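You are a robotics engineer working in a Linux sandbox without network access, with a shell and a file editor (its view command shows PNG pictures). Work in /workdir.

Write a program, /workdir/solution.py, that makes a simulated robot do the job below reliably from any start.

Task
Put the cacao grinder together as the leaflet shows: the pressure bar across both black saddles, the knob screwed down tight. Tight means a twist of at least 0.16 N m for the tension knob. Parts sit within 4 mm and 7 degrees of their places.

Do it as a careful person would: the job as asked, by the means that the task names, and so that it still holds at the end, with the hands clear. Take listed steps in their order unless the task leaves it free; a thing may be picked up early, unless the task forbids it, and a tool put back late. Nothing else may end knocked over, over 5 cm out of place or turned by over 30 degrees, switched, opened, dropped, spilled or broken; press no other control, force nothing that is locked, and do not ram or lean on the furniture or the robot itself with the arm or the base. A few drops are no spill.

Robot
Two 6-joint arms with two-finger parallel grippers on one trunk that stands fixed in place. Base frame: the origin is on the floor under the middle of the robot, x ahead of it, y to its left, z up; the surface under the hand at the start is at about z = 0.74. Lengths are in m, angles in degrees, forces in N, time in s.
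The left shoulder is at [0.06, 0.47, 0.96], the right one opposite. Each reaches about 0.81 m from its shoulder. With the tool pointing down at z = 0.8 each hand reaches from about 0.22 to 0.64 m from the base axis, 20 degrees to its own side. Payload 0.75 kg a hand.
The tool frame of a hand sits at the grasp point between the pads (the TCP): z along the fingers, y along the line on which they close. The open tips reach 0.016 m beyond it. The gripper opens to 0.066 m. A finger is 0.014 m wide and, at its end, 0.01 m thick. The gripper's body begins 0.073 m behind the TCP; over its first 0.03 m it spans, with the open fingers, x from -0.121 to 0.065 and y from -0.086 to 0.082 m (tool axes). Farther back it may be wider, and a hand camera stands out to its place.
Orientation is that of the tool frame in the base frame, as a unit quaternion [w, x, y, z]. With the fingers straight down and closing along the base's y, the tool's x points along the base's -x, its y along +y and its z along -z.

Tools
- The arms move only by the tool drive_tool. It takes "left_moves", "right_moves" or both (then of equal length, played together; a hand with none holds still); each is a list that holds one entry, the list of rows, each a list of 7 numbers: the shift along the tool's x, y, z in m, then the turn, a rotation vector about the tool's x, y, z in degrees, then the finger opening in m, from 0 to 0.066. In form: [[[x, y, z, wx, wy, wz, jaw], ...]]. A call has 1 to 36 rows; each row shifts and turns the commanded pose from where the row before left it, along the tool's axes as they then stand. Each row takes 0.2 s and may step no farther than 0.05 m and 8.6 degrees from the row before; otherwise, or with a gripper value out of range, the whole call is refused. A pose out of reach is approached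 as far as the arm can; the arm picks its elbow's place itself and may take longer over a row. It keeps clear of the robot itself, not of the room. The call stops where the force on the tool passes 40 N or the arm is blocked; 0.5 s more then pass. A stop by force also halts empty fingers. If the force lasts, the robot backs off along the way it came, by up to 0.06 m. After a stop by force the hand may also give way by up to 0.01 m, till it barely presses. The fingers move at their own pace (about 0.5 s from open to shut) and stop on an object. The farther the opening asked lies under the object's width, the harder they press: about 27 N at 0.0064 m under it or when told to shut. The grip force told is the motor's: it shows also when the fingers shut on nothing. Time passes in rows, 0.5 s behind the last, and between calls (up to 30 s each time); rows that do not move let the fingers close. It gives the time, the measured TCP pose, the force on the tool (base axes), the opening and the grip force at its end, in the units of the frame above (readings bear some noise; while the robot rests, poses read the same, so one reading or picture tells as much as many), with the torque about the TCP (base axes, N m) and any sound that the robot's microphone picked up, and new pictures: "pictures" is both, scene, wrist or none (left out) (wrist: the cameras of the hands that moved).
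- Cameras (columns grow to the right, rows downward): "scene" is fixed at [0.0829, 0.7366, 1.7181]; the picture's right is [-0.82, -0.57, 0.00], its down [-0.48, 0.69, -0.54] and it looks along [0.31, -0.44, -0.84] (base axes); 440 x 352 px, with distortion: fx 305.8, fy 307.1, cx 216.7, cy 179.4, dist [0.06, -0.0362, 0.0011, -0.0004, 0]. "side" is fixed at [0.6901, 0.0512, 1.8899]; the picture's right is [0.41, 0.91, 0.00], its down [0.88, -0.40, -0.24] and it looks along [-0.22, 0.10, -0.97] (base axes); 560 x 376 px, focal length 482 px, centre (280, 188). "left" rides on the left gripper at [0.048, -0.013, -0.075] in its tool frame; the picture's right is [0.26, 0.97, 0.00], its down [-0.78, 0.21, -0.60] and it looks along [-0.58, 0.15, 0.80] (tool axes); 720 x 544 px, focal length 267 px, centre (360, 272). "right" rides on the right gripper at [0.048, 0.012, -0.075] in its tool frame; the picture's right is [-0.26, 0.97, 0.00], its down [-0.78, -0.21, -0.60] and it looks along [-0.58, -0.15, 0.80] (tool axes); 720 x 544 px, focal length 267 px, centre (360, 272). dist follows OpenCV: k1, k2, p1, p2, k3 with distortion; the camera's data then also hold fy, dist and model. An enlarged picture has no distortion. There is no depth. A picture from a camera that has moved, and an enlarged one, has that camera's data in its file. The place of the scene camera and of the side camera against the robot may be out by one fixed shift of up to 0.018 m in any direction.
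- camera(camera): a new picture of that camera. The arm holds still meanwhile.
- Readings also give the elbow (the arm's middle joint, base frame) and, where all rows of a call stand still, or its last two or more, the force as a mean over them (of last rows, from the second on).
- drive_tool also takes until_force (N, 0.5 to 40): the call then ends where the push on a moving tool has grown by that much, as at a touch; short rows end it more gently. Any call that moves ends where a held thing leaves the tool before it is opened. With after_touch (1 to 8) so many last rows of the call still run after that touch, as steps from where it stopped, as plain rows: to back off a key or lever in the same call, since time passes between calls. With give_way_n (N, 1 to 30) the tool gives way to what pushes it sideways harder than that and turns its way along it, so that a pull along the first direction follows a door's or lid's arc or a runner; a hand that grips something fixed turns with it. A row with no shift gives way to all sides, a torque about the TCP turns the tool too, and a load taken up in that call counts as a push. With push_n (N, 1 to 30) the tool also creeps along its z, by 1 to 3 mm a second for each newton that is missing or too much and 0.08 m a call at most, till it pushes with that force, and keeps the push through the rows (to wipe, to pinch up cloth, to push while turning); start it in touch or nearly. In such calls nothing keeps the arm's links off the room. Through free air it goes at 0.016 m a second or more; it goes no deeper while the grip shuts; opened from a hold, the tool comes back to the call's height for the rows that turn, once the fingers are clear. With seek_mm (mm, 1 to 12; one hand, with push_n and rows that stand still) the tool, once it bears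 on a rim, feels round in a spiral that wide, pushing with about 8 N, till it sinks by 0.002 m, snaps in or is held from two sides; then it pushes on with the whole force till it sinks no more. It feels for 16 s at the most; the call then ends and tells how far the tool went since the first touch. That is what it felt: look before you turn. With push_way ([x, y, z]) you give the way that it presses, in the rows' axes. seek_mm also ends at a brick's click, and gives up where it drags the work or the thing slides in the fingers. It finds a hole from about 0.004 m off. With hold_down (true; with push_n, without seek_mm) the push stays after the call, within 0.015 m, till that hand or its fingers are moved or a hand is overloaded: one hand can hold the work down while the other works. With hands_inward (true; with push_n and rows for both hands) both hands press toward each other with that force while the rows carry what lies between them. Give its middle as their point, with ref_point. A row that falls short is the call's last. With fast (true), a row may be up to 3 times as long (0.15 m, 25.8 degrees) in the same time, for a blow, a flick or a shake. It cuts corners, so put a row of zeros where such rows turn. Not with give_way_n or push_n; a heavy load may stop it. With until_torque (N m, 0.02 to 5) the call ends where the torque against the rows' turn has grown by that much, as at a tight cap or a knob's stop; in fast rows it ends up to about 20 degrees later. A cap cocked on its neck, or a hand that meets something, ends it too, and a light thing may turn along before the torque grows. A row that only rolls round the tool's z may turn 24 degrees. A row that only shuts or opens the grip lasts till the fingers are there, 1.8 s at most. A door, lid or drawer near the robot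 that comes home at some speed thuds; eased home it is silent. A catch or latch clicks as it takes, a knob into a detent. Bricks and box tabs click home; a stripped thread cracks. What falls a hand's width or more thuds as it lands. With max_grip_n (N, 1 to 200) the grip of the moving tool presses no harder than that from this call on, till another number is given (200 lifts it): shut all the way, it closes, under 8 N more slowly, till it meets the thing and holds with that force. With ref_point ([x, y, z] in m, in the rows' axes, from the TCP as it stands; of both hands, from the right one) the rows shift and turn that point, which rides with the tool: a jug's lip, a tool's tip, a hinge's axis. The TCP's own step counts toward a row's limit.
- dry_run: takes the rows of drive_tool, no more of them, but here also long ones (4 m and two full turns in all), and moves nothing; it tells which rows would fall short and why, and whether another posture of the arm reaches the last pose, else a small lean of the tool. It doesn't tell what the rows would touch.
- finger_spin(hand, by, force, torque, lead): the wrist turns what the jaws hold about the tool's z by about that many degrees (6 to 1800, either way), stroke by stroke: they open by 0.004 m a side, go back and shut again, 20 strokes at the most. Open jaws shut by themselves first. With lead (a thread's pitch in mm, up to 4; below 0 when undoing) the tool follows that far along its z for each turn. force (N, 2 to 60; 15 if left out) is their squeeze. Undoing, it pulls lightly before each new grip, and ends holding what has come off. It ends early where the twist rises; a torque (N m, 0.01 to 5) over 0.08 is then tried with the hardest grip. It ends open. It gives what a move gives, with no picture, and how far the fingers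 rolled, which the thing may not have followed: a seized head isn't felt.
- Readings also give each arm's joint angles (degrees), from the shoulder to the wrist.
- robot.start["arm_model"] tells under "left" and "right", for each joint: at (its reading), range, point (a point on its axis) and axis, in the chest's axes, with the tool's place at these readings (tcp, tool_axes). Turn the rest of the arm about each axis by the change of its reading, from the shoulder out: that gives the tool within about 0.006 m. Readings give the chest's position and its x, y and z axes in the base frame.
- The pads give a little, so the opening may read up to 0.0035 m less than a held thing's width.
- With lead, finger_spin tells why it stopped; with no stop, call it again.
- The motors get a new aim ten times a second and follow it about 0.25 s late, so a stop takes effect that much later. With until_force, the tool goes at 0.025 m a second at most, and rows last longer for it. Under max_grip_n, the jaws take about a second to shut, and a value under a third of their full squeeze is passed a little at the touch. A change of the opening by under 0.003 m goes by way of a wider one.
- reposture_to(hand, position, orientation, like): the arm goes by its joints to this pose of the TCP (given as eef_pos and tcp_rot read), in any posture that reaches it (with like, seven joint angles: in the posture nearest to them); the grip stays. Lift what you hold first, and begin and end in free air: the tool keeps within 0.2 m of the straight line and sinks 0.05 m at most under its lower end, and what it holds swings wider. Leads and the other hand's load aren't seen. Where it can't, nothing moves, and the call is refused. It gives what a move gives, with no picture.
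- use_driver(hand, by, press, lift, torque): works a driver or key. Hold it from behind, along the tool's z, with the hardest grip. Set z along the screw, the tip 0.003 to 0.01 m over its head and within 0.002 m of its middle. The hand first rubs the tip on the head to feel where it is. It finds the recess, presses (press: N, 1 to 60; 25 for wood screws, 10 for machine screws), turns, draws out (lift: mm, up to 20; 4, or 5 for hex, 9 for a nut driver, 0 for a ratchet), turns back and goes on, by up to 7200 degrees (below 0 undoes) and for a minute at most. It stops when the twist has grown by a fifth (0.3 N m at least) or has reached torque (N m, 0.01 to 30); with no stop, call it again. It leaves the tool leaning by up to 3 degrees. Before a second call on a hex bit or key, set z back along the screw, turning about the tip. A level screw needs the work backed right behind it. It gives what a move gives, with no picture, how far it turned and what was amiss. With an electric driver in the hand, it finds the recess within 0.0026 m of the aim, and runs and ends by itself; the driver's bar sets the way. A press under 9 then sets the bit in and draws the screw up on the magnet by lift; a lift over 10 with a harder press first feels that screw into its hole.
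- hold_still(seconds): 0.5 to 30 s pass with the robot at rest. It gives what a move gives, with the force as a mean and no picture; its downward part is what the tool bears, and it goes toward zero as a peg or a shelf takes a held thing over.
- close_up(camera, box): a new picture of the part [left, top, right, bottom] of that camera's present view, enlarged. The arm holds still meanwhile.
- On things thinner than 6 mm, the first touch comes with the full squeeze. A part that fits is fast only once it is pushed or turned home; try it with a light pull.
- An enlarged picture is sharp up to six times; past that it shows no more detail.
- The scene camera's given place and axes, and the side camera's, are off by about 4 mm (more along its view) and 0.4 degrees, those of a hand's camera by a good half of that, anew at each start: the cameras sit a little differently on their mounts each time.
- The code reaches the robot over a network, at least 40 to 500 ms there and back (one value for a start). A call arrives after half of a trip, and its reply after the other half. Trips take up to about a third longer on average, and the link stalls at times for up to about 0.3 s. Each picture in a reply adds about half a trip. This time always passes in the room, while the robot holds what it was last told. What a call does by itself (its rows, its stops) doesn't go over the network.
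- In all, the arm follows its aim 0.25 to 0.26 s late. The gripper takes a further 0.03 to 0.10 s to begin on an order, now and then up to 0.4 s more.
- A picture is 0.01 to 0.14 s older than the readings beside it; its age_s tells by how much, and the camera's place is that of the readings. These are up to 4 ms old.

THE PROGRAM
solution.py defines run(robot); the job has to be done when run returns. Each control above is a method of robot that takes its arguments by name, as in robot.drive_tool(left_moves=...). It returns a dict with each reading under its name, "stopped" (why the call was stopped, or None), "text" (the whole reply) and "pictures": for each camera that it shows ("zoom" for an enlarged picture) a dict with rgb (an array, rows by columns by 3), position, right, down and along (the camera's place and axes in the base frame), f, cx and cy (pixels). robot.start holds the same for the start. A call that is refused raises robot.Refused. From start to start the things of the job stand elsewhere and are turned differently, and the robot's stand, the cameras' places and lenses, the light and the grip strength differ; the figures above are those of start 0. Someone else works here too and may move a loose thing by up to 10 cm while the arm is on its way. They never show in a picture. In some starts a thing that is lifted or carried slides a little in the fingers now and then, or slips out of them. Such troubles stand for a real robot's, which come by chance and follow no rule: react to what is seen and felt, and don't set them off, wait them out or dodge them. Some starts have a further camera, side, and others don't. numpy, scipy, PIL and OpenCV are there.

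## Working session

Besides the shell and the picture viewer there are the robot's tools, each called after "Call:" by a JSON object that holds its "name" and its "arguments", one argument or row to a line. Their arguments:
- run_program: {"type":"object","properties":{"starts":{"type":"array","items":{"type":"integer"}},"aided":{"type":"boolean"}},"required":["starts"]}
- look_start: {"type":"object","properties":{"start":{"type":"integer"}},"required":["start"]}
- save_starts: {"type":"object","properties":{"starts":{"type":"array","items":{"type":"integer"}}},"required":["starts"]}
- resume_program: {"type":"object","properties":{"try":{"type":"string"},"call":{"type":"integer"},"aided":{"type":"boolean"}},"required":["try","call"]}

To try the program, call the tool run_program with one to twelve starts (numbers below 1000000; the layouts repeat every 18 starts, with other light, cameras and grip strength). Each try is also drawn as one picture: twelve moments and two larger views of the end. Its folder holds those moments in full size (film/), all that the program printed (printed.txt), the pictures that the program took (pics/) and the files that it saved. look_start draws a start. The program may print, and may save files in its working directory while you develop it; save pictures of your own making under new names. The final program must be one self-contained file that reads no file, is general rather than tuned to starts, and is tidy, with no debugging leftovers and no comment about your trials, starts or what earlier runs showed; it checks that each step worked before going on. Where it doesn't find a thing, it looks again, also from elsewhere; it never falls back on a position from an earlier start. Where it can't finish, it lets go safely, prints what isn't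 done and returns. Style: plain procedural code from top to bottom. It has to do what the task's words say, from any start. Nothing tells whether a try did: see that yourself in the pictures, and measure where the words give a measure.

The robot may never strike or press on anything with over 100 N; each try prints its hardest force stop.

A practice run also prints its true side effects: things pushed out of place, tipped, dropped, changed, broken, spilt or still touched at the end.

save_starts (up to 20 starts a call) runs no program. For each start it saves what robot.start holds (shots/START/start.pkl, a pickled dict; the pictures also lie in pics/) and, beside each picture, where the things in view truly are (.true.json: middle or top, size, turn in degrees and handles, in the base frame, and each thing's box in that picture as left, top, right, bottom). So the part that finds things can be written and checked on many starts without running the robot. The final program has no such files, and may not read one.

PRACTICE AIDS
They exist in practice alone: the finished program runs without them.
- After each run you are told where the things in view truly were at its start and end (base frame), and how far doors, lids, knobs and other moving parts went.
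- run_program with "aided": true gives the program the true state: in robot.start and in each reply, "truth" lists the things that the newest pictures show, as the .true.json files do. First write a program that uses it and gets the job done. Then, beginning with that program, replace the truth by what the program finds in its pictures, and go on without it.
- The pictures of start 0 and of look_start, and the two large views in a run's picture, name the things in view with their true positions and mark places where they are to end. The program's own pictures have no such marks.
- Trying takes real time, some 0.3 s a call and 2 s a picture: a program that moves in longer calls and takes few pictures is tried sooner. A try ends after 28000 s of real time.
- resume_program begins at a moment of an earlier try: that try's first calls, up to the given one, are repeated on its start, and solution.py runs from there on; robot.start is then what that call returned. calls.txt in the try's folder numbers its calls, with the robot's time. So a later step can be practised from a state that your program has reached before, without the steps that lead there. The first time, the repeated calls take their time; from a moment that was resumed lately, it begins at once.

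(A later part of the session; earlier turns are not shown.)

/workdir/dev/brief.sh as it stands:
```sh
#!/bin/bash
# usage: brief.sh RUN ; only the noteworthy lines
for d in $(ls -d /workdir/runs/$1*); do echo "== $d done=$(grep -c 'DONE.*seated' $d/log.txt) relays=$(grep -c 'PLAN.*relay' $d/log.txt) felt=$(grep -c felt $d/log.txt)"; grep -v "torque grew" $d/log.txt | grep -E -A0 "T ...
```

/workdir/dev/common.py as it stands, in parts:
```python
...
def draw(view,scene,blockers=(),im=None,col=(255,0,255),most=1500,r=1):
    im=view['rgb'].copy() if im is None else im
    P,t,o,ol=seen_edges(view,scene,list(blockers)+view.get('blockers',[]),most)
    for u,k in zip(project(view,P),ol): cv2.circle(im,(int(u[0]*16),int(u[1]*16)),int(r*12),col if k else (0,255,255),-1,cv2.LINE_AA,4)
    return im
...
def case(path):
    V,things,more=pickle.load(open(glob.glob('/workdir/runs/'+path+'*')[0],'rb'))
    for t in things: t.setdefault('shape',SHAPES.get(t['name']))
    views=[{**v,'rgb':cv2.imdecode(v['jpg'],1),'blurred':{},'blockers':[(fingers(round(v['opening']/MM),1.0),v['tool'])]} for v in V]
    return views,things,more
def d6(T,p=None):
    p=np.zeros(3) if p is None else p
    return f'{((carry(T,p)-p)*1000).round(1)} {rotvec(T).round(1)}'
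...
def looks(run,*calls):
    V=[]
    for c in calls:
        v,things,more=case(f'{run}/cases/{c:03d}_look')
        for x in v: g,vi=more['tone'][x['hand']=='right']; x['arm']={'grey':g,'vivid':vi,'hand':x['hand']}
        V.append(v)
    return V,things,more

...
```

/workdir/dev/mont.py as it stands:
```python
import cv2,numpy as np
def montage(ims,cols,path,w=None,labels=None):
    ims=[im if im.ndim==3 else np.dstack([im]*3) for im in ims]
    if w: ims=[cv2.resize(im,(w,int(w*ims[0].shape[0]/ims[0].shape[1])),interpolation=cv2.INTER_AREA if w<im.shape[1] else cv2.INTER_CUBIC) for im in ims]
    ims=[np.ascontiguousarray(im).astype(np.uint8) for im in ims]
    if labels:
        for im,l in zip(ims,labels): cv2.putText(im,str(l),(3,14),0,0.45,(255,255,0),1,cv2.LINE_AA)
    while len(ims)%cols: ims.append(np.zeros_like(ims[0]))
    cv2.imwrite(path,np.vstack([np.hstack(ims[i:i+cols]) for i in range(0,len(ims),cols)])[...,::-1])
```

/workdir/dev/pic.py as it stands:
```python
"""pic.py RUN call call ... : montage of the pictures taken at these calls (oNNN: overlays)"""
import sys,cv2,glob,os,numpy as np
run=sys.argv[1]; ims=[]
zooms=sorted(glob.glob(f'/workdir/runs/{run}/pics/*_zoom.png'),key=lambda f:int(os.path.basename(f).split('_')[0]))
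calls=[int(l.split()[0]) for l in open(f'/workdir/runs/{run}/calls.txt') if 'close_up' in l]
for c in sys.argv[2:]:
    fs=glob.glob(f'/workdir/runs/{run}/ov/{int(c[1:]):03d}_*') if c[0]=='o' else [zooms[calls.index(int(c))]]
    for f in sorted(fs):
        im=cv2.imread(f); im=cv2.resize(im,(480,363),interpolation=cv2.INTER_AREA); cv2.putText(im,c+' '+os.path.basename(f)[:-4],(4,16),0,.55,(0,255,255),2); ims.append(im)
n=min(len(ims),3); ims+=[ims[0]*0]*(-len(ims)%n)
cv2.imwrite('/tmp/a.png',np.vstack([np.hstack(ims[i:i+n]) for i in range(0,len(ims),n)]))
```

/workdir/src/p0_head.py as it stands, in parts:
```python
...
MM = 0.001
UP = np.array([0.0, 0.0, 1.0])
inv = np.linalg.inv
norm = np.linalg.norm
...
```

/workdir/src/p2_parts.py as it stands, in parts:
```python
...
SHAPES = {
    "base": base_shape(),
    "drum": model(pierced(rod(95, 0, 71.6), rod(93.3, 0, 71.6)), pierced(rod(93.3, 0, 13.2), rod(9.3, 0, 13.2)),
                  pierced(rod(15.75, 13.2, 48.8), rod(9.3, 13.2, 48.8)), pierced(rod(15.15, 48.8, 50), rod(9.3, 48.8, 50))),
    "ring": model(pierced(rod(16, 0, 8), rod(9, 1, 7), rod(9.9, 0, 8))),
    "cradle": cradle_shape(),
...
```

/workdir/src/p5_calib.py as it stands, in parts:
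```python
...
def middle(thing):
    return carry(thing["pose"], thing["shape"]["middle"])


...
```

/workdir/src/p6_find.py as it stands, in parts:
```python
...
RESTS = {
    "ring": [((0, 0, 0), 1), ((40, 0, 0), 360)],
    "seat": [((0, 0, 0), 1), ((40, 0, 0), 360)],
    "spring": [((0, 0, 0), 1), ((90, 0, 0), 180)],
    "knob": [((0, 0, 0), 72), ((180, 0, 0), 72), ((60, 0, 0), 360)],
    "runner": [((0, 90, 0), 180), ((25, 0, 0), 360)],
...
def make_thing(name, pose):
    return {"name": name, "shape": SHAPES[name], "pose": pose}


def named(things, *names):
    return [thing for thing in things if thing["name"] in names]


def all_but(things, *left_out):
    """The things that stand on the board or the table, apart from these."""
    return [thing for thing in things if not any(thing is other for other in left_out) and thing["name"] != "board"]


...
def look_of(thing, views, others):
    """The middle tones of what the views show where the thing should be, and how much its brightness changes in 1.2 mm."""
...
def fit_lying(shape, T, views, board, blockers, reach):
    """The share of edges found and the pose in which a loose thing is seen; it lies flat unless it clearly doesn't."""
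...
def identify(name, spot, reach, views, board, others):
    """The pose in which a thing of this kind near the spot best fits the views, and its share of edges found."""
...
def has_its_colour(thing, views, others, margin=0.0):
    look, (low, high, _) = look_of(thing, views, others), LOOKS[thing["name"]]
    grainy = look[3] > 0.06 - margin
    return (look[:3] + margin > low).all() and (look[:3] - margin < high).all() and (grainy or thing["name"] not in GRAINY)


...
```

Call:
{"name": "run_program", "arguments": {
  "starts": [68,64,57,61,59],
  "aided": true
}}

```text
start 68: the program ran to its end; ended at 2708 s after 1865 calls; force stops 1, the hardest at 40 N; side effects: none; picture: runs/045_start68/film.png
truly, at the start (base frame, m): grinder base middle [0.561, 0.264, 0.858], turned -91.0 degrees; grinder drum middle [0.602, 0.58, 0.79], turned 101.0 degrees; thrust ring middle [0.721, 0.3, 0.744], turned 124.0 degrees; runner cradle middle [0.594, 0.048, 0.783], turned -91.0 degrees; stone runner middle [0.412, 0.606, 0.784], turned -91.0 degrees; runner saddle middle [0.522, -0.072, 0.773], turned 99.0 degrees; drum scraper middle [0.647, -0.146, 0.759], turned -81.0 degrees; spring seat middle [0.438, 0.413, 0.758], turned 95.0 degrees; stone runner middle [0.371, 0.465, 0.78], turned -163.0 degrees; runner saddle middle [0.569, -0.181, 0.766], turned 94.0 degrees; drum scraper middle [0.653, -0.059, 0.759], turned 53.0 degrees; spring seat middle [0.374, 0.202, 0.758], turned -122.0 degrees; pressure bar middle [0.394, -0.037, 0.759], turned -66.0 degrees; pressure spring middle [0.567, 0.396, 0.764], turned -69.0 degrees; tension knob middle [0.405, 0.131, 0.766], turned -91.0 degrees; green cutting board middle [0.522, 0.264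, 0.747], turned -91.0 degrees
truly, at the end (base frame, m): grinder base middle [0.498, 0.273, 0.858], turned -84.0 degrees; grinder drum middle [0.499, 0.273, 0.864], turned 135.0 degrees; thrust ring middle [0.499, 0.273, 0.882], turned 133.0 degrees; runner cradle middle [0.499, 0.273, 0.874], turned -83.0 degrees; stone runner middle [0.505, 0.222, 0.866], turned -84.0 degrees; runner saddle middle [0.492, 0.323, 0.889], turned 97.0 degrees; drum scraper middle [0.437, 0.266, 0.881], turned 8.0 degrees; spring seat middle [0.438, 0.413, 0.758], turned 95.0 degrees; stone runner middle [0.493, 0.323, 0.866], turned 96.0 degrees; runner saddle middle [0.504, 0.222, 0.889], turned -83.0 degrees; drum scraper middle [0.561, 0.281, 0.881], turned 8.0 degrees; spring seat middle [0.374, 0.202, 0.758], turned -122.0 degrees; pressure bar middle [0.498, 0.271, 0.921], turned 128.0 degrees; pressure spring middle [0.567, 0.396, 0.764], turned -69.0 degrees; tension knob middle [0.405, 0.131, 0.766], turned -91.0 degrees; runner rest middle [0.411, 0.566, 0.759], turned -91.0 degrees
Not done: these parts are not fitted: bar, seat, spring, seat, knob

start 64: the program ran to its end; ended at 1763 s after 1035 calls; force stops 0; side effects: none; picture: runs/045_start64/film.png
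truly, at the start (base frame, m): grinder base middle [0.512, 0.11, 0.858], turned -90.0 degrees; grinder drum middle [0.557, 0.406, 0.79], turned -139.0 degrees; thrust ring middle [0.425, -0.031, 0.758], turned 1.0 degrees; runner cradle middle [0.583, -0.109, 0.783], turned 5.0 degrees; stone runner middle [0.373, 0.273, 0.78], turned -85.0 degrees; runner saddle middle [0.314, -0.135, 0.773], turned -109.0 degrees; drum scraper middle [0.396, -0.277, 0.759], turned 134.0 degrees; spring seat middle [0.675, 0.14, 0.744], turned -19.0 degrees; stone runner middle [0.393, 0.614, 0.766], turned 73.0 degrees; runner saddle middle [0.46, -0.337, 0.748], turned 1.0 degrees; drum scraper middle [0.4, -0.089, 0.759], turned 58.0 degrees; spring seat middle [0.306, 0.132, 0.758], turned 146.0 degrees; pressure bar middle [0.358, -0.16, 0.759], turned -90.0 degrees; pressure spring middle [0.305, 0.476, 0.764], turned 115.0 degrees; tension knob middle [0.485, -0.236, 0.766], turned -94.0 degrees; green cutting board middle [0.473, 0.11, 0.747], turned -90.0 degrees
truly, at the end (base frame, m): grinder base middle [0.432, 0.141, 0.858], turned -91.0 degrees; grinder drum middle [0.433, 0.141, 0.864], turned -120.0 degrees; thrust ring middle [0.432, 0.141, 0.882], turned -123.0 degrees; runner cradle middle [0.433, 0.141, 0.874], turned 89.0 degrees; stone runner middle [0.432, 0.09, 0.866], turned 89.0 degrees; runner saddle middle [0.433, 0.192, 0.889], turned 89.0 degrees; drum scraper middle [0.495, 0.14, 0.881], turned -1.0 degrees; spring seat middle [0.432, 0.141, 0.922], turned 171.0 degrees; stone runner middle [0.434, 0.191, 0.866], turned -91.0 degrees; runner saddle middle [0.432, 0.089, 0.889], turned 89.0 degrees; drum scraper middle [0.37, 0.142, 0.881],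 turned 179.0 degrees; spring seat middle [0.433, 0.141, 0.95], turned 18.0 degrees; pressure bar middle [0.432, 0.141, 0.913], turned -90.0 degrees; pressure spring middle [0.432, 0.142, 0.936], turned 117.0 degrees; tension knob middle [0.432, 0.141, 0.967], turned 74.0 degrees; runner rest middle [0.358, 0.41, 0.759], turned -90.0 degrees
The grinder is put together and its knob is tight.

start 57: the program ran to its end; ended at 1606 s after 1056 calls; force stops 0; side effects: none; picture: runs/045_start57/film.png
truly, at the start (base frame, m): grinder base middle [0.462, 0.16, 0.858], turned -90.0 degrees; grinder drum middle [0.483, 0.395, 0.79], turned -90.0 degrees; thrust ring middle [0.327, 0.181, 0.758], turned 104.0 degrees; runner cradle middle [0.498, -0.055, 0.783], turned -90.0 degrees; stone runner middle [0.392, 0.552, 0.78], turned -6.0 degrees; runner saddle middle [0.385, -0.216, 0.773], turned 39.0 degrees; drum scraper middle [0.579, -0.222, 0.759], turned -27.0 degrees; spring seat middle [0.61, 0.184, 0.752], turned 122.0 degrees; stone runner middle [0.281, 0.324, 0.78], turned 160.0 degrees; runner saddle middle [0.622, -0.118, 0.759], turned 78.0 degrees; drum scraper middle [0.617, 0.044, 0.779], turned 57.0 degrees; spring seat middle [0.372, -0.148, 0.758], turned -39.0 degrees; pressure bar middle [0.296, 0.076, 0.759], turned 105.0 degrees; pressure spring middle [0.469, 0.516, 0.764], turned 144.0 degrees; tension knob middle [0.359, -0.03, 0.766], turned 63.0 degrees; green cutting board middle [0.423, 0.16, 0.747], turned -90.0 degrees
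truly, at the end (base frame, m): grinder base middle [0.463, 0.16, 0.858], turned -90.0 degrees; grinder drum middle [0.464, 0.16, 0.864], turned -91.0 degrees; thrust ring middle [0.463, 0.16, 0.882], turned 16.0 degrees; runner cradle middle [0.463, 0.16, 0.874], turned -88.0 degrees; stone runner middle [0.461, 0.21, 0.866], turned 91.0 degrees; runner saddle middle [0.464, 0.11, 0.889], turned 92.0 degrees; drum scraper middle [0.401, 0.158, 0.881], turned -178.0 degrees; spring seat middle [0.61, 0.184, 0.752], turned 122.0 degrees; stone runner middle [0.465, 0.109, 0.866], turned 91.0 degrees; runner saddle middle [0.461, 0.21, 0.889], turned 92.0 degrees; drum scraper middle [0.525, 0.162, 0.881], turned 2.0 degrees; spring seat middle [0.463, 0.16, 0.922], turned -108.0 degrees; pressure bar middle [0.463, 0.16, 0.913], turned -90.0 degrees; pressure spring middle [0.463, 0.158, 0.936], turned -65.0 degrees; tension knob middle [0.359, -0.03, 0.766], turned 63.0 degrees; runner rest middle [0.308, 0.46, 0.759], turned -90.0 degrees
Not done: these parts are not fitted: seat, knob

start 61: the program ran to its end; ended at 1606 s after 1005 calls; force stops 0; side effects: none; picture: runs/045_start61/film.png
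truly, at the start (base frame, m): grinder base middle [0.634, 0.233, 0.858], turned 3.0 degrees; grinder drum middle [0.603, 0.54, 0.79], turned -116.0 degrees; thrust ring middle [0.692, 0.375, 0.758], turned -135.0 degrees; runner cradle middle [0.607, 0.033, 0.783], turned -89.0 degrees; stone runner middle [0.447, 0.717, 0.765], turned -97.0 degrees; runner saddle middle [0.47, 0.265, 0.773], turned -25.0 degrees; drum scraper middle [0.576, -0.177, 0.757], turned -140.0 degrees; spring seat middle [0.362, 0.377, 0.758], turned 50.0 degrees; stone runner middle [0.434, 0.411, 0.78], turned 82.0 degrees; runner saddle middle [0.387, 0.119, 0.773], turned -7.0 degrees; drum scraper middle [0.453, -0.12, 0.759], turned 77.0 degrees; spring seat middle [0.346, 0.435, 0.758], turned 127.0 degrees; pressure bar middle [0.393, 0.232, 0.759], turned -70.0 degrees; pressure spring middle [0.629, 0.389, 0.764], turned 18.0 degrees; tension knob middle [0.368, -0.037, 0.766], turned 128.0 degrees; scraper holder middle [0.619, -0.112, 0.774], turned -89.0 degrees
truly, at the end (base frame, m): grinder base middle [0.521, 0.265, 0.858], turned -10.0 degrees; grinder drum middle [0.521, 0.266, 0.864], turned -65.0 degrees; thrust ring middle [0.522, 0.266, 0.882], turned -23.0 degrees; runner cradle middle [0.521, 0.265, 0.874], turned 168.0 degrees; stone runner middle [0.47, 0.275, 0.866], turned -11.0 degrees; runner saddle middle [0.571, 0.255, 0.889], turned -11.0 degrees; drum scraper middle [0.533, 0.326, 0.881], turned 77.0 degrees; spring seat middle [0.522, 0.265, 0.922], turned 39.0 degrees; stone runner middle [0.57, 0.255, 0.866], turned 170.0 degrees; runner saddle middle [0.471, 0.275, 0.889], turned 169.0 degrees; drum scraper middle [0.509, 0.204, 0.881],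 turned 79.0 degrees; spring seat middle [0.522, 0.266, 0.95], turned -48.0 degrees; pressure bar middle [0.521, 0.266, 0.913], turned -9.0 degrees; pressure spring middle [0.523, 0.266, 0.936], turned 52.0 degrees; tension knob middle [0.521, 0.265, 0.967], turned 24.0 degrees; runner rest middle [0.408, 0.545, 0.759], turned -89.0 degrees
The grinder is put together and its knob is tight.

start 59: the program ran to its end; ended at 1728 s after 1091 calls; force stops 0; side effects: none; picture: runs/045_start59/film.png
truly, at the start (base frame, m): grinder base middle [0.512, 0.21, 0.858], turned -90.0 degrees; grinder drum middle [0.533, 0.445, 0.79], turned -90.0 degrees; thrust ring middle [0.387, 0.341, 0.758], turned 174.0 degrees; runner cradle middle [0.54, -0.024, 0.783], turned 96.0 degrees; stone runner middle [0.386, 0.696, 0.766], turned -28.0 degrees; runner saddle middle [0.299, 0.094, 0.773], turned 99.0 degrees; drum scraper middle [0.588, -0.213, 0.758], turned -53.0 degrees; spring seat middle [0.643, 0.095, 0.758], turned -159.0 degrees; stone runner middle [0.373, 0.419, 0.78], turned -115.0 degrees; runner saddle middle [0.357, -0.005, 0.773], turned -160.0 degrees; drum scraper middle [0.608, -0.264, 0.745], turned 160.0 degrees; spring seat middle [0.382, -0.098, 0.758], turned -37.0 degrees; pressure bar middle [0.411, -0.167, 0.759], turned 171.0 degrees; pressure spring middle [0.299, 0.297, 0.764], turned -17.0 degrees; tension knob middle [0.388, 0.055, 0.766], turned -59.0 degrees; green cutting board middle [0.473, 0.21, 0.747], turned -90.0 degrees
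truly, at the end (base frame, m): grinder base middle [0.434, 0.202, 0.858], turned -82.0 degrees; grinder drum middle [0.434, 0.202, 0.864], turned -62.0 degrees; thrust ring middle [0.434, 0.201, 0.882], turned 168.0 degrees; runner cradle middle [0.434, 0.202, 0.874], turned 98.0 degrees; stone runner middle [0.441, 0.152, 0.866], turned 98.0 degrees; runner saddle middle [0.442, 0.152, 0.889], turned -82.0 degrees; drum scraper middle [0.373, 0.193, 0.881], turned 8.0 degrees; spring seat middle [0.434, 0.202, 0.922], turned -7.0 degrees; stone runner middle [0.426, 0.252, 0.866], turned 98.0 degrees; runner saddle middle [0.427, 0.252, 0.889], turned 98.0 degrees; drum scraper middle [0.495, 0.211, 0.881], turned -172.0 degrees; spring seat middle [0.434, 0.202, 0.95], turned 71.0 degrees; pressure bar middle [0.434, 0.202, 0.913], turned -83.0 degrees; pressure spring middle [0.433, 0.201, 0.936], turned -112.0 degrees; tension knob middle [0.434, 0.202, 0.967], turned -31.0 degrees; runner rest middle [0.357, 0.521, 0.759], turned -90.0 degrees
The grinder is put together and its knob is tight.
```

```bash
cd /workdir; bash dev/brief.sh 045 130
```

```text
== /workdir/runs/045_start57 done=12 relays=4 felt=2
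[155 212] INSPECT [402. 545. 754.] ['runner'] -> [('runner', array([404., 545., 780.]), np.float64(0.52))]
[167 228] INSPECT [616. 174. 740.] ['seat'] -> []
[179 249] INSPECT [617. 175. 740.] ['seat'] -> []
[283 435] DONE cradle   [442, -53, 783, 0, -119.0]
[473 734] DONE saddle   [262, -68, 773, 0, 91.0]
[500 786] STOPPED drive_tool stopped in row 2 (left hand): it sank and bears again, or is held from two sides; the commanded pose 
[539 843] DONE saddle   [292, -54, 773, 0, 151.0]
[643 1024] DONE scraper   [294, -173, 774, 87, 91.0]
[689 1094] SQUARE -2.3 -> -1.3 6
[944 1441] INSPECT [616. 174. 740.] ['seat'] -> [('seat', array([616., 174., 753.]), np.float64(0.6))]
[944 1441] DRAG PLAN seat [616. 174. 753.] None
[944 1441] DRAGGED False [616. 174. 753.] [610, 184, 752, 50, 122.0]
[956 1456] DRAG PLAN seat [616. 174. 754.] None
[956 1456] DRAGGED False [616. 174. 754.] [610, 184, 752, 50, 122.0]
[968 1473] DRAG PLAN seat [616. 174. 753.] None
[968 1473] DRAGGED False [616. 174. 753.] [610, 184, 752, 50, 122.0]
[980 1491] DRAG PLAN seat [616. 174. 753.] None
[980 1491] DRAGGED False [616. 174. 753.] [610, 184, 752, 50, 122.0]
[992 1508] DRAG PLAN seat [616. 174. 753.] None
[992 1508] DRAGGED False [616. 174. 753.] [610, 184, 752, 50, 122.0]
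[1006 1526] DRAG PLAN seat [616. 174. 753.] None
[1006 1526] DRAGGED False [616. 174. 753.] [610, 184, 752, 50, 122.0]
[1018 1543] DRAG PLAN seat [616. 174. 753.] None
[1018 1543] DRAGGED False [616. 174. 753.] [610, 184, 752, 50, 122.0]
[1030 1561] DRAG PLAN seat [616. 174. 753.] None
[1030 1561] DRAGGED False [616. 174. 753.] [610, 184, 752, 50, 122.0]
[1042 1580] DRAG PLAN seat [616. 174. 753.] None
[1042 1580] DRAGGED False [616. 174. 753.] [610, 184, 752, 50, 122.0]
[1054 1597] GAVE UP seat
[1056 1605] END cpu 243 rss 520
== /workdir/runs/045_start59 done=14 relays=7 felt=1
[147 184] INSPECT [384. 423. 754.] ['runner'] -> [('runner', array([385., 422., 780.]), np.float64(0.36))]
[161 203] INSPECT [ 424. -165.  754.] ['bar'] -> [('bar', array([ 425., -165.,  759.]), np.float64(0.57))]
[175 224] INSPECT [397. 700. 740.] ['runner'] -> [('runner', array([397., 701., 766.]), np.float64(0.35))]
[197 286] DONE runner   [446, 577, 780, 112, 120.0]
[197 286] PULL [-82.1 -22.    0. ] -52
[219 349] BIG AGAIN base True [ 1.4  0.3 -1.5] [0.1 0.1 8. ]
[254 405] DONE seat   [568, 596, 758, 0, -157.0]
[282 469] STOPPED drive_tool stopped in row 2 (left hand): it sank and bears again, or is held from two sides; the commanded pose 
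[361 579] DONE cradle   [492, -2, 783, 0, 90.0]
[601 934] DONE scraper   [387, -17, 759, 85, 90.0]
[650 1017] TROUBLE scraper lies otherwise  [587, -212, 758, 98, -48.0]
[678 1062] DONE scraper   [387, -18, 759, 85, -90.0]
[727 1129] SQUARE -0.7 -> -0.7 8
[753 1174] DONE bar   [313, 11, 759, 0, -90.0]
[942 1440] TROUBLE knob missed  [373, -32, 766, 0, -53.0]
[1089 1723] SCREW None [ -0.    0.3 201.5] [ -0.5   1.1 -38.8]
[1091 1728] END cpu 295 rss 578
== /workdir/runs/045_start61 done=14 relays=5 felt=0
[147 184] INSPECT [442. 745. 740.] ['runner'] -> [('runner', array([446., 774., 766.]), np.float64(0.43))]
[171 247] DONE runner   [401, 41, 780, 128, 30.0]
[197 304] DONE saddle   [481, 644, 773, 0, 180.0]
[197 304] PULL [-101.42   27.18    0.  ] 45
[224 372] BIG AGAIN base True [1.2 0.6 0.4] [  0.    0.1 -12.4]
[513 833] DONE scraper   [449, -103, 759, 85, -120.0]
[610 970] DONE scraper   [416, 104, 759, 85, -61.0]
[724 1109] SQUARE 2.3 -> -0.5 75
[758 1164] DONE bar   [617, 555, 759, 0, -31.0]
[1003 1600] SCREW None [  0.2   0.  202.4] [-0.2 -0.4 87.5]
[1005 1606] END cpu 275 rss 566
== /workdir/runs/045_start64 done=14 relays=7 felt=2
[153 198] INSPECT [375. 277. 754.] ['runner'] -> [('runner', array([376., 275., 780.]), np.float64(0.5))]
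[165 212] INSPECT [395. 619. 740.] ['runner'] -> [('runner', array([395., 618., 766.]), np.float64(0.47))]
[192 282] DONE runner   [435, 478, 780, 179, -30.0]
[192 282] PULL [-82.1  22.    0. ] -52
[217 355] BIG AGAIN base True [ 2.4 -0.1 -1.6] [-0.  -0.1 -0.7]
[243 398] DONE seat   [327, -14, 758, 0, 9.0]
[267 450] DONE seat   [599, 254, 758, 0, 86.0]
[400 676] STOPPED drive_tool stopped in row 2 (right hand): it sank and bears again, or is held from two sides; the commanded pose
[405 684] STOPPED drive_tool stopped in row 2 (right hand): it sank and bears again, or is held from two sides; the commanded pose
[468 784] DONE runner   [568, 356, 780, 9, 0.0]
[540 894] DONE saddle   [432, 192, 889, 1, -91.0]
[544 902] TROUBLE saddle lies otherwise  [432, 192, 889, 1, -91.0]
[604 1006] DONE saddle   [568, -118, 773, 0, 89.0]
[702 1158] DONE scraper   [463, -103, 759, 85, -121.0]
[745 1223] SQUARE -0.7 -> -0.4 6
[905 1476] DONE knob   [327, -12, 766, 0, -54.0]
[1033 1756] SCREW None [ -0.3   0.4 201.1] [ -0.2  -0.6 146.6]
[1035 1763] END cpu 316 rss 574
== /workdir/runs/045_start68 done=9 relays=5 felt=1
[149 200] INSPECT [377. 463. 754.] ['runner'] -> [('runner', array([378., 462., 780.]), np.float64(0.45))]
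[163 219] INSPECT [ 645. -154.  754.] ['scraper'] -> [('scraper', array([ 646., -154.,  759.]), np.float64(0.73))]
[163 219] PULL [-65.   0.   0.] -52
[189 292] BIG AGAIN base True [ 2.2  0.8 -1. ] [-0.   0.1  6.6]
[211 340] DONE ring   [374, 82, 758, 0, 115.0]
[243 419] STOPPED drive_tool stopped in row 2 (left hand): the force on the tool passed its limit at 40 N (the readings are from a
[450 735] DONE saddle   [360, 81, 773, 0, 91.0]
[500 808] DRAG PLAN scraper [ 646. -154.  759.] ('right', 25, array([16.,  9., 69.]), [[-28.0, -28.0], [-63.0, -8.0]])
[517 848] DRAGGED False [ 582. -163.  759.] [648, -163, 760, 86, -105.0]
[529 860] DRAG PLAN scraper [654. -67. 759.] ('right', -40, array([-4.,  5.,  7.]), [[-28.0, 28.0], [-63.0, 48.0]])
[544 890] DRAGGED True [601. -25. 759.] [600, -17, 759, 85, 54.0]
[570 940] DONE scraper   [548, 585, 759, 85, -149.0]
[624 1020] DRAG PLAN scraper [ 648. -171.  760.] ('right', 25, array([-23.,   1.,  66.]), [[-28.0, -28.0], [-28.0, -28.0]])
[637 1050] DRAGGED False [ 617. -203.  760.] [621, -182, 779, 180, -3.0]
[675 1106] DONE scraper   [464, 50, 759, 85, 120.0]
[712 1171] DONE scraper   [546, 497, 759, 85, -149.0]
[774 1253] SQUARE -1.5 -> -0.8 28
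[849 1360] INSPECT [347. 449. 740.] ['bar'] -> []
[861 1373] INSPECT [437. 373. 754.] ['bar'] -> []
[873 1387] INSPECT [347. 433. 740.] ['bar'] -> []
[885 1401] INSPECT [332. 475. 740.] ['bar'] -> []
[885 1401] DONE bar   [498, 271, 921, 11, 128.0]
[1028 1592] INSPECT [408. 906. 740.] ['bar'] -> []
[1040 1608] INSPECT [473. 688. 740.] ['bar'] -> []
[1052 1622] INSPECT [557. 685. 740.] ['bar'] -> []
[1064 1635] INSPECT [677. 682. 740.] ['bar'] -> []
[1080 1656] INSPECT [ 665. -167.  740.] ['bar'] -> []
[1094 1676] INSPECT [335. 109. 740.] ['bar'] -> []
[1108 1695] INSPECT [ 584. -164.  740.] ['bar'] -> []
[1122 1714] INSPECT [353. 586. 740.] ['bar'] -> []
[1134 1731] INSPECT [332.  37. 740.] ['bar'] -> [('bar', array([335.,  46., 751.]), np.float64(0.52))]
[1134 1731] DRAG PLAN bar [335.  46. 751.] ('left', -15, array([43., 12.,  6.]), [[-20.0, 35.0], [-20.0, 35.0]])
[1138 1740] DRAGGED False [335.  46. 751.] [498, 271, 921, 11, 128.0]
[1150 1754] FOUND [] missing ['bar']
[1162 1773] INSPECT [335.  82. 740.] ['bar'] -> []
[1174 1786] INSPECT [338. 118. 740.] ['bar'] -> []
[1186 1799] INSPECT [338. 199. 740.] ['bar'] -> []
[1198 1813] INSPECT [344. 226. 740.] ['bar'] -> []
[1212 1832] INSPECT [ 431. -179.  740.] ['bar'] -> []
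[1226 1851] INSPECT [347. 370. 740.] ['bar'] -> []
[1240 1869] INSPECT [ 509. -182.  740.] ['bar'] -> []
[1252 1881] INSPECT [ 557. -182.  740.] ['bar'] -> []
[1409 2084] INSPECT [ 481. -172.  740.] ['bar'] -> []
[1423 2111] INSPECT [473. 685. 740.] ['bar'] -> []
[1435 2124] INSPECT [554. 685. 740.] ['bar'] -> []
[1447 2138] INSPECT [590. 682. 740.] ['bar'] -> []
[1459 2153] INSPECT [671. 682. 740.] ['bar'] -> []
[1475 2178] INSPECT [ 662. -167.  740.] ['bar'] -> []
[1489 2199] INSPECT [335. 109. 740.] ['bar'] -> [('bar', array([334., 121., 767.]), np.float64(0.52))]
[1489 2199] DRAG PLAN bar [334. 121. 767.] ('left', -15, array([63., 12.,  5.]), [[-28.0, 28.0], [-28.0, 28.0]])
[1502 2229] DRAGGED False [306. 145. 768.] [498, 271, 921, 11, 128.0]
[1526 2261] INSPECT [334.  89. 740.] ['bar'] -> []
[1538 2275] INSPECT [332.  82. 740.] ['bar'] -> []
[1552 2292] INSPECT [347. 445. 740.] ['bar'] -> []
[1566 2308] INSPECT [341. 205. 740.] ['bar'] -> []
[1578 2325] INSPECT [350. 559. 740.] ['bar'] -> []
[1590 2339] INSPECT [332. 532. 740.] ['bar'] -> []
[1602 2353] INSPECT [350. 646. 740.] ['bar'] -> []
[1614 2366] INSPECT [341. 304. 740.] ['bar'] -> []
[1626 2381] INSPECT [344. 325. 740.] ['bar'] -> []
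[1785 2585] INSPECT [ 481. -172.  740.] ['bar'] -> []
[1799 2613] INSPECT [473. 688. 740.] ['bar'] -> []
[1811 2627] INSPECT [554. 685. 740.] ['bar'] -> []
[1823 2641] INSPECT [590. 682. 740.] ['bar'] -> []
[1835 2656] INSPECT [674. 682. 740.] ['bar'] -> []
[1849 2679] INSPECT [ 659. -167.  740.] ['bar'] -> []
[1863 2700] INSPECT [335. 106. 740.] ['bar'] -> [('bar', array([335., 126., 766.]), np.float64(0.52))]
[1863 2700] GAVE UP bar
[1865 2708] END cpu 559 rss 568
```

```bash
cd /workdir; grep -E "^\[(77[4-9]|7[89][0-9]|8[0-3][0-9]) " runs/045_start68/log.txt | cut -c1-170 | head -80; ls runs/045_start68/ov | grep -E "^(7[89]|8[0-3])"
```

```text
[774 1253]   carrier cradle [-0.1  0.3 -0.1] [-0.  -0.   1.3] True
[774 1253] SQUARE -1.5 -> -0.8 28
[774 1253] CHECKPOINT 774 {'step': 9}
[774 1253] PLAN bar left 2.7 final tilt -15 -15 w 22 from [394. -42. 759.] to [503. 269. 913.] cpu 271
[776 1263]   order moved [-0.2  0.8 -1.2]
[776 1263]   travel left True [-0.7  0.  -1.2] [0.2 0.3 0.1] q [ 55.  51.  54.   5.  63. -14.]
[780 1266]   crept [-0.6  0.3 -1.3]
[780 1266]   lying bar [-0.7  0.3 -0.2] [-0.   0.   0.1] vs flat [ 0.  -0.  -0.2] [-0.  0. -0.] 0.68
[781 1268]    vert z 788.7 [-0.4  0.1  2.6] F [2.6, -4.5, 3.6] w 30.7 lag [ 0.  -0.5  0.4 -0.1 -0.8 -0.1]
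[781 1268]   settle [-0.4  0.1  2.6] -> [-0.4  0.1  2.6] [ 0.1  0.1 -0.1] 0
[782 1269]    vert z 774.2 [ 0.3 -0.6  0.7] F [-4.4, 6.1, 3.8] w 30.7 lag [ 0.  -0.4 -0.6  0.  -0.2  0. ]
[788 1275]   settle [ 0.3 -0.6  2.2] -> [ 0.6 -0.7  1.8] [-0.   0.  -0.1] 6
[790 1278]   jaw 0  [(22.0, 6.8), (21.4, 31.5)]
[791 1282]    vert z 833.3 [ 0.8  0.7 -2.8] F [-0.6, 2.4, -7.4] w 21.4 lag [ 0.  -3.3 -0.8  0.4  0.2  0.1]
[791 1282]  pick None
[793 1291]   travel left True [-0.4 -0.7 -0.5] [-0.1 -0.1 -0.2] q [ 28.  33.  55. -11. 102. 121.]
[795 1292]   refit bar [ 0.3 -1.1  2.9] [-0.2 -1.3 -0.4] 0.56
[795 1292]   hold change (tool axes) [ 0.3 -0.3 -3.1] [1.3 0.3 0.1] True
[797 1294]   carrier base [0.2 0.3 0.6] [-0.  0.  0.] True
[797 1294]  over None
[798 1295]    vert z 990.4 [ 0.6 -0.1  2.6] F [7.5, -4.2, 4.5] w 21.4 lag [ 0.  -1.2  0.5 -0.1 -0.4  0.3]
[799 1297]    vert z 985.4 [ 0.4 -0.3  1.4] F [4.2, -3.2, 3.4] w 21.4 lag [ 0.  -1.2  0.3 -0.1 -0.3  0.5]
[799 1297]   settle [ 0.4 -0.3  1.4] -> [ 0.4 -0.3  1.4] [-0.1 -0.3 -0.3] 0
[800 1298]    vert z 977.8 [-0.4  0.3  1. ] F [8.3, -4.9, 3.6] w 21.4 lag [ 0.  -1.2  0.1 -0.1 -0.2  0.2]
[801 1300]    vert z 969.9 [-0.3 -0.5 -0.9] F [3.0, -1.7, 3.3] w 21.4 lag [-0.  -0.5  0.2 -0.2 -0.2  0.3]
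[802 1302]    vert z 960.0 [ 0.3  0.  -1.1] F [4.2, -1.9, 4.6] w 21.4 lag [ 0.1 -0.3 -0.2 -0.2  0.3  0.3]
[803 1303]    vert z 949.9 [0.4 0.  0.4] F [2.2, -0.3, 3.4] w 21.4 lag [ 0.  -0.7  0.5 -0.1 -0.4 -0.1]
[804 1305]    vert z 941.3 [-0.9  0.3 -2. ] F [-4.3, 2.5, 0.6] w 21.4 lag [ 0.  -0.5 -0.1 -0.2 -0.   0.4]
[805 1306]    vert z 930.3 [-0.2 -0.3  1.5] F [2.0, -2.1, 4.6] w 21.4 lag [ 0.  -0.6  0.5 -0.1 -0.6  0.3]
[806 1308]    vert z 926.4 [ 0.  -0.1  0.6] F [6.4, -4.4, 10.8] w 21.4 lag [ 0.1 -0.5  0.2 -0.3 -0.3  0.3]
[806 1308]   lower [ 0.  -0.1  0.6 -0.1 -0.  -0. ] F [6.4, -4.4, 10.8]
[806 1308]  home 0.1
[807 1310]   jaw 31.0 31.6 0.1
[808 1312]    vert z 1007.2 [0.5 1.7 0.4] F [-8.4, 5.3, -6.3] w 31.6 lag [ 0.1 -1.5 -0.7 -0.2  0.1 -0.2]
[809 1314]   jaw 66.0 66.1 0.1
[811 1315]   refit bar [1.3 3.2 1.2] [4.6 1.  0.7] 0.24
[813 1320]   travel left True [ 0.8  0.3 -3.5] [ 0.3  0.3 -0. ] q [ 2. 14. 78. 31. 88. 89.]
[817 1323]   look_at [503. 269. 914.] 79 2
[817 1323]   refit bar [-5.3 -1.8  0.4] [-1.5  2.4  0.3] 0.28
[819 1326]   travel left True [ 2.2 -0.8 -3.7] [-0.2  0.4  0.1] q [ 21. -10. 110.   7.  52. 108.]
[823 1329]   look_at [503. 269. 914.] 79 2
[823 1329]   refit bar [-3.  -3.6  0. ] [-1.7  0.   0.2] 0.25
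[823 1329]  is_seated None
[825 1332]   order moved [ 0.  -1.  -0.6]
[825 1332]   travel left True [1.6 0.2 2.2] [-0.3 -0.3  0. ] q [ 23. -10. 129.   7.  33. 107.]
[829 1334]   look_at [503. 269. 754.] 120 2
[831 1340]   travel left True [-1.1  0.4 -0.9] [ 0.4 -0.2 -0.1] q [-12.  27.  89.  46.  81. 121.]
[835 1343]   crept [-0.1 -0.3 -1.1]
[837 1344]   look_at [503. 269. 754.] 120 2
[837 1344] FOUND ['bar [347 449] 0.40'] missing []
[839 1351]   travel left True [ 0.3 -0.8 -1.3] [-0.3  0.3  0.2] q [-13. -12. 138.  20.  54.  94.]
780_70_lying_bar.jpg
795_71_hold_bar.jpg
797_72_carrier.jpg
797_73_carrier.jpg
823_74_seated_bar.jpg
```

```bash
cd /workdir; python dev/pic.py 045_start68 o795 o797 $(grep close_up runs/045_start68/calls.txt | awk '$1>=809 && $1<=823 {print $1}' | head -3)
```

```text
(no output)
```

View /tmp/a.png

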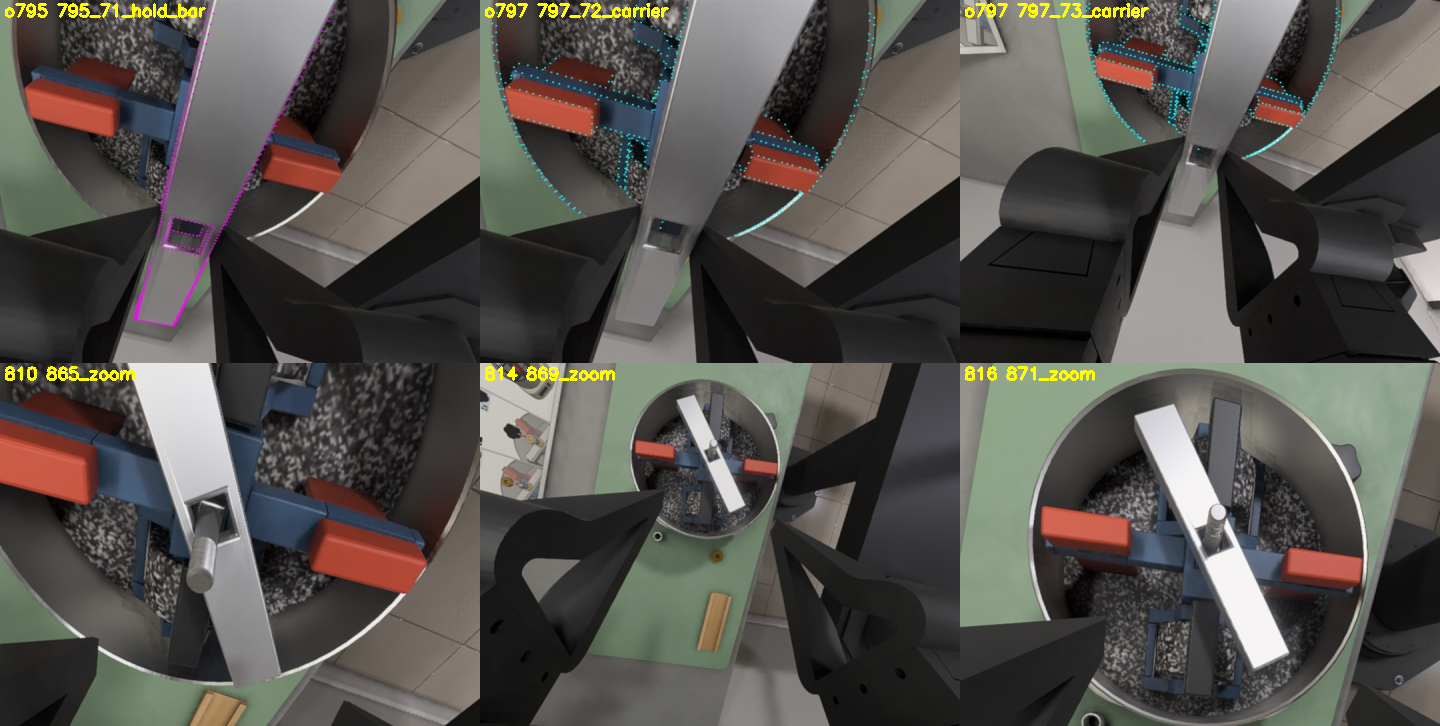

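```bash
cd /workdir; grep -E "FOUND|look_at|PULL|PLAN seat" runs/045_start57/log.txt | head -14 | cut -c1-330; python dev/pic.py 045_start57 $(grep close_up runs/045_start57/calls.txt | awk '$1>=156 && $1<=179 {print $1}' | awk 'NR%2==0') $(grep close_up runs/045_start57/calls.txt | awk '$1>=933 && $1<=944 {print $1}' | awk 'NR%2==0')
```

```text
[143 168] FOUND ['leaf [776 190] 0.00', 'scra [ 580 -232] 0.78', 'knob [363 -36] 0.71', 'seat [ 373 -155] 0.67', 'bar [300  70] 0.66', 'runn [402 545] 0.38', 'seat [616 174] 0.64', 'ring [333 175] 0.69', 'runn [288 319] 0.46', 'sadd [ 624 -129] 0.81', 'sadd [ 386 -224] 0.79', 'scra [621  33] 0.72', 'spri [479 508] 0.71'] missing
[149 206]   look_at [402. 545. 764.] 43 2
[155 212]   look_at [402. 545. 764.] 43 2
[161 221]   look_at [616. 174. 750.] 26 2
[167 228]   look_at [616. 174. 750.] 26 2
[173 240]   look_at [617. 175. 750.] 26 2
[179 249]   look_at [617. 175. 750.] 26 2
[729 1158] PLAN seat left 5.5 final tilt -45 -45 w 26 from [ 373. -155.  758.] to [469. 152. 922.] cpu 182
[932 1419] FOUND ['seat [616 174] 0.62'] missing []
[938 1433]   look_at [616. 174. 750.] 26 2
[944 1441]   look_at [616. 174. 750.] 26 2
[944 1441] DRAG PLAN seat [616. 174. 753.] None
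[950 1450]   look_at [616. 174. 754.] 120 2
[956 1456]   look_at [616. 174. 754.] 120 2
```

View /tmp/a.png

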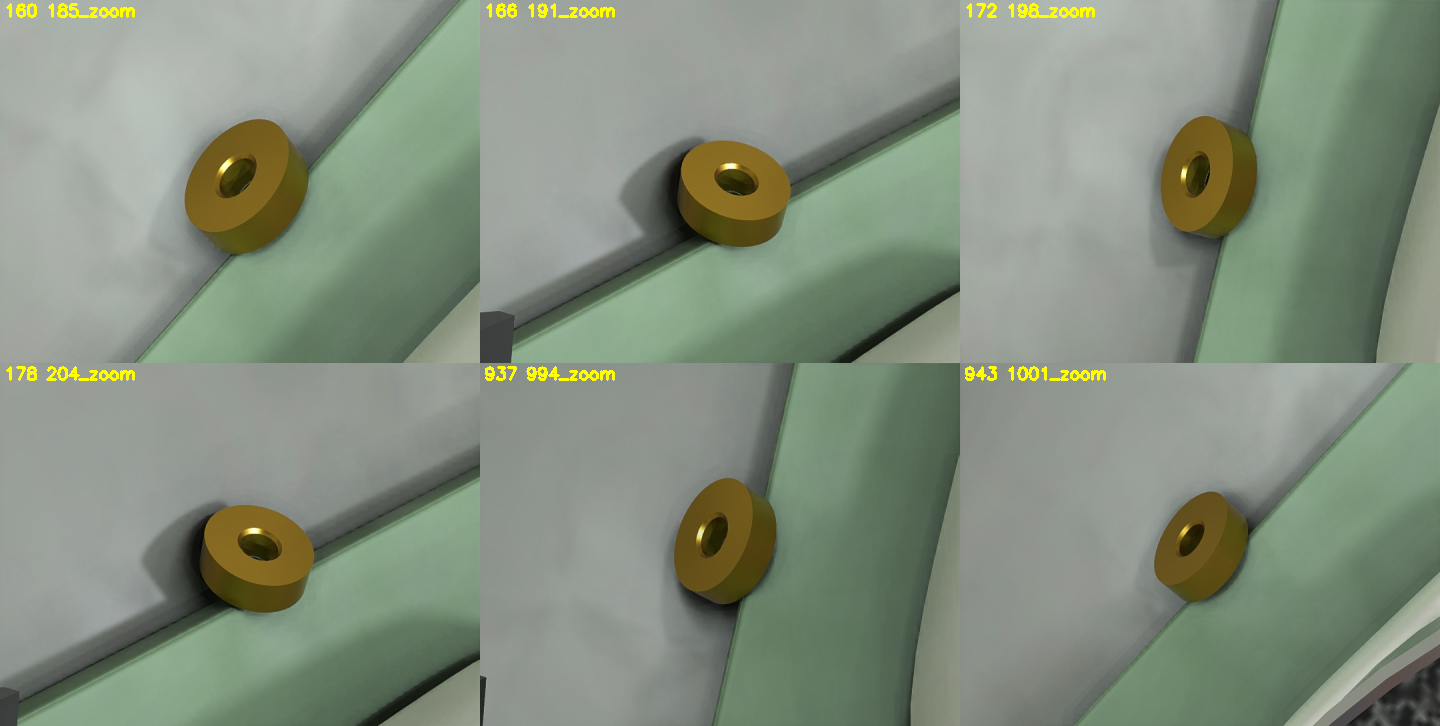

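```bash
cd /workdir/dev; sed -n '/^def looks/,$p' common.py; cat > t18.py <<'E'
from common import *
for calls in ((161,167),(173,179),(938,944)):
    views=[]
    for c in calls:
        V,things,more=case(f'045_start57/cases/{c}_look'); v=V[1]; g,vi=more['tone'][v['hand']=='right']; v['arm']={'grey':g,'vivid':vi}; views.append(v)
    board=named(things,'board')[0]; spot=more['point']-0.01*UP
    for tilts in ([40],[30,50],[35,55]):
        RESTS['seat']=[((0,0,0),1)]+[((t,0,0),360) for t in tilts]
        t0=time.time(); share,T=identify('seat',spot,0.006+SHAPES['seat']['reach'],views,board,all_but(things)); x={**make_thing('seat',T),'share':share}
        print(calls,tilts,round(share,2),(middle(x)*1000).round(1),np.degrees(np.arccos(abs(T[2,2]))).round(),look_of(x,views,all_but(things)).round(1),has_its_colour(x,views,all_but(things)),round(time.time()-t0,1))
E
python t18.py
```

```text
def looks(run,*calls):
    V=[]
    for c in calls:
        v,things,more=case(f'{run}/cases/{c:03d}_look')
        for x in v: g,vi=more['tone'][x['hand']=='right']; x['arm']={'grey':g,'vivid':vi,'hand':x['hand']}
        V.append(v)
    return V,things,more

def surveyed(run,k=0):
    V,E=pickle.load(open(sorted(glob.glob(f'/workdir/runs/{run}*/cases/*_survey.pkl'))[k],'rb'))
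    arms={h:{'hand':h,'side':1 if h=='left' else -1,'errors':USUAL_ERRORS.copy(),'eye':E[h],'load':0.0} for h in E}
    views=[place_view({**v,'rgb':cv2.imdecode(v['jpg'],1),'blurred':{},'arm':arms[v['hand']]}) for v in V]; n=len(V)//3
    wide,sharp=views[:n],views[n:]; arms=list(arms.values())
    cp=sorted(glob.glob(f'/workdir/runs/{run}*/cp/*.pkl'),key=lambda f:int(os.path.basename(f)[:-4]))
    A,things,_,_=pickle.load(open(cp[0],'rb'))
    for a,b in zip(arms,A): a.update(b)
    for t in things: t.setdefault('shape',SHAPES.get(t['name']))
    for v in views: place_view(v)
    return arms,wide,sharp,things

def cp(run,call=None):
    fs=sorted(glob.glob(f'/workdir/runs/{run}/cp/*.pkl'),key=lambda f:int(os.path.basename(f)[:-4]))
    A,things,more,_=pickle.load(open(fs[0] if call is None else f'/workdir/runs/{run}/cp/{call}.pkl','rb'))
    for t in things: t.setdefault('shape',SHAPES.get(t['name']))
    return A,things
(161, 167) [40] 0.48 [615.4 174.  753.1] 48.0 [-0.4  2.3  7.8  0. ] True 2.0
(161, 167) [30, 50] 0.48 [615.4 174.  753.2] 48.0 [-0.4  2.3  7.8  0. ] True 0.7
(161, 167) [35, 55] 0.53 [614.8 174.2 753.1] 51.0 [-0.4  2.3  7.8  0. ] True 0.7
(173, 179) [40] 0.46 [616.5 173.6 761.8] 50.0 [-0.4  2.2  7.8  0. ] True 0.7
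(173, 179) [30, 50] 0.46 [616.5 173.7 761.8] 50.0 [-0.4  2.2  7.8  0. ] True 0.9
(173, 179) [35, 55] 0.39 [615.2 173.3 751.5] 55.0 [-0.5  2.3  7.9  0. ] True 0.8
(938, 944) [40] 0.6 [615.9 173.7 753.5] 50.0 [-0.6  2.2  7.5  0. ] True 0.9
(938, 944) [30, 50] 0.6 [616.  173.7 753.4] 50.0 [-0.6  2.2  7.5  0. ] True 0.9
(938, 944) [35, 55] 0.6 [615.9 173.7 753.5] 50.0 [-0.6  2.2  7.5  0. ] True 1.0
```

```bash
cd /workdir/dev; cat > t18.py <<'E'
from common import *
ims=[]
for calls in ((161,167),(173,179),(938,944)):
    V,things,more=looks('045_start57',*calls); views=[v[1] for v in V]
    board=named(things,'board')[0]; spot=more['point']-0.01*UP
    share,T=identify('seat',spot,0.006+SHAPES['seat']['reach'],views,board,all_but(things))
    for v in views:
        s1,T1=fit_lying(SHAPES['seat'],T,[v],board,[],3*MM); print(calls,v['hand'],round(share,2),round(s1,2),d6(T1@inv(T),T[:3,3]),v['q'].round(),round(v['f']/norm(v['pose'][:3,3]-spot)/1000,1))
        im=draw(v,[(SHAPES['seat'],T)],most=300,r=1.3); ims.append(im[120:420,200:520])
cv2.imwrite('/tmp/a.png',np.vstack([np.hstack(ims[::2]),np.hstack(ims[1::2])])[...,::-1])
E
python t18.py
```

```text
(161, 167) left 0.48 0.87 [ 0.4 -0.1 -1.6] [-0.2  2.3 -3.2] [ 24.  43.  53.   8.  74. 140.] 6.2
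(161, 167) left 0.48 0.91 [-1.  -0.3 -0.9] [ 0.5  2.7 -2.8] [  5.  50.  57.  46.  77. 139.] 5.5
(173, 179) left 0.46 0.86 [ 0.  -0.3 -5. ] [-3.1  0.1 -2.1] [ 20.  54.  31.  13.  91. 109.] 5.3
(173, 179) left 0.46 0.91 [-0.8  2.3 -7.1] [-2.7  0.1 -1.9] [  5.  50.  57.  46.  77. 139.] 5.6
(938, 944) left 0.6 0.89 [ 0.2 -0.4 -0.9] [ 0.8 -0.1  1.1] [12. 46. 54. 30. 77. 93.] 5.5
(938, 944) left 0.6 0.84 [-0.   0.5 -1.5] [ 1.7 -0.3  1.9] [ 35.  42.  43. -10.  85. 154.] 5.0
```

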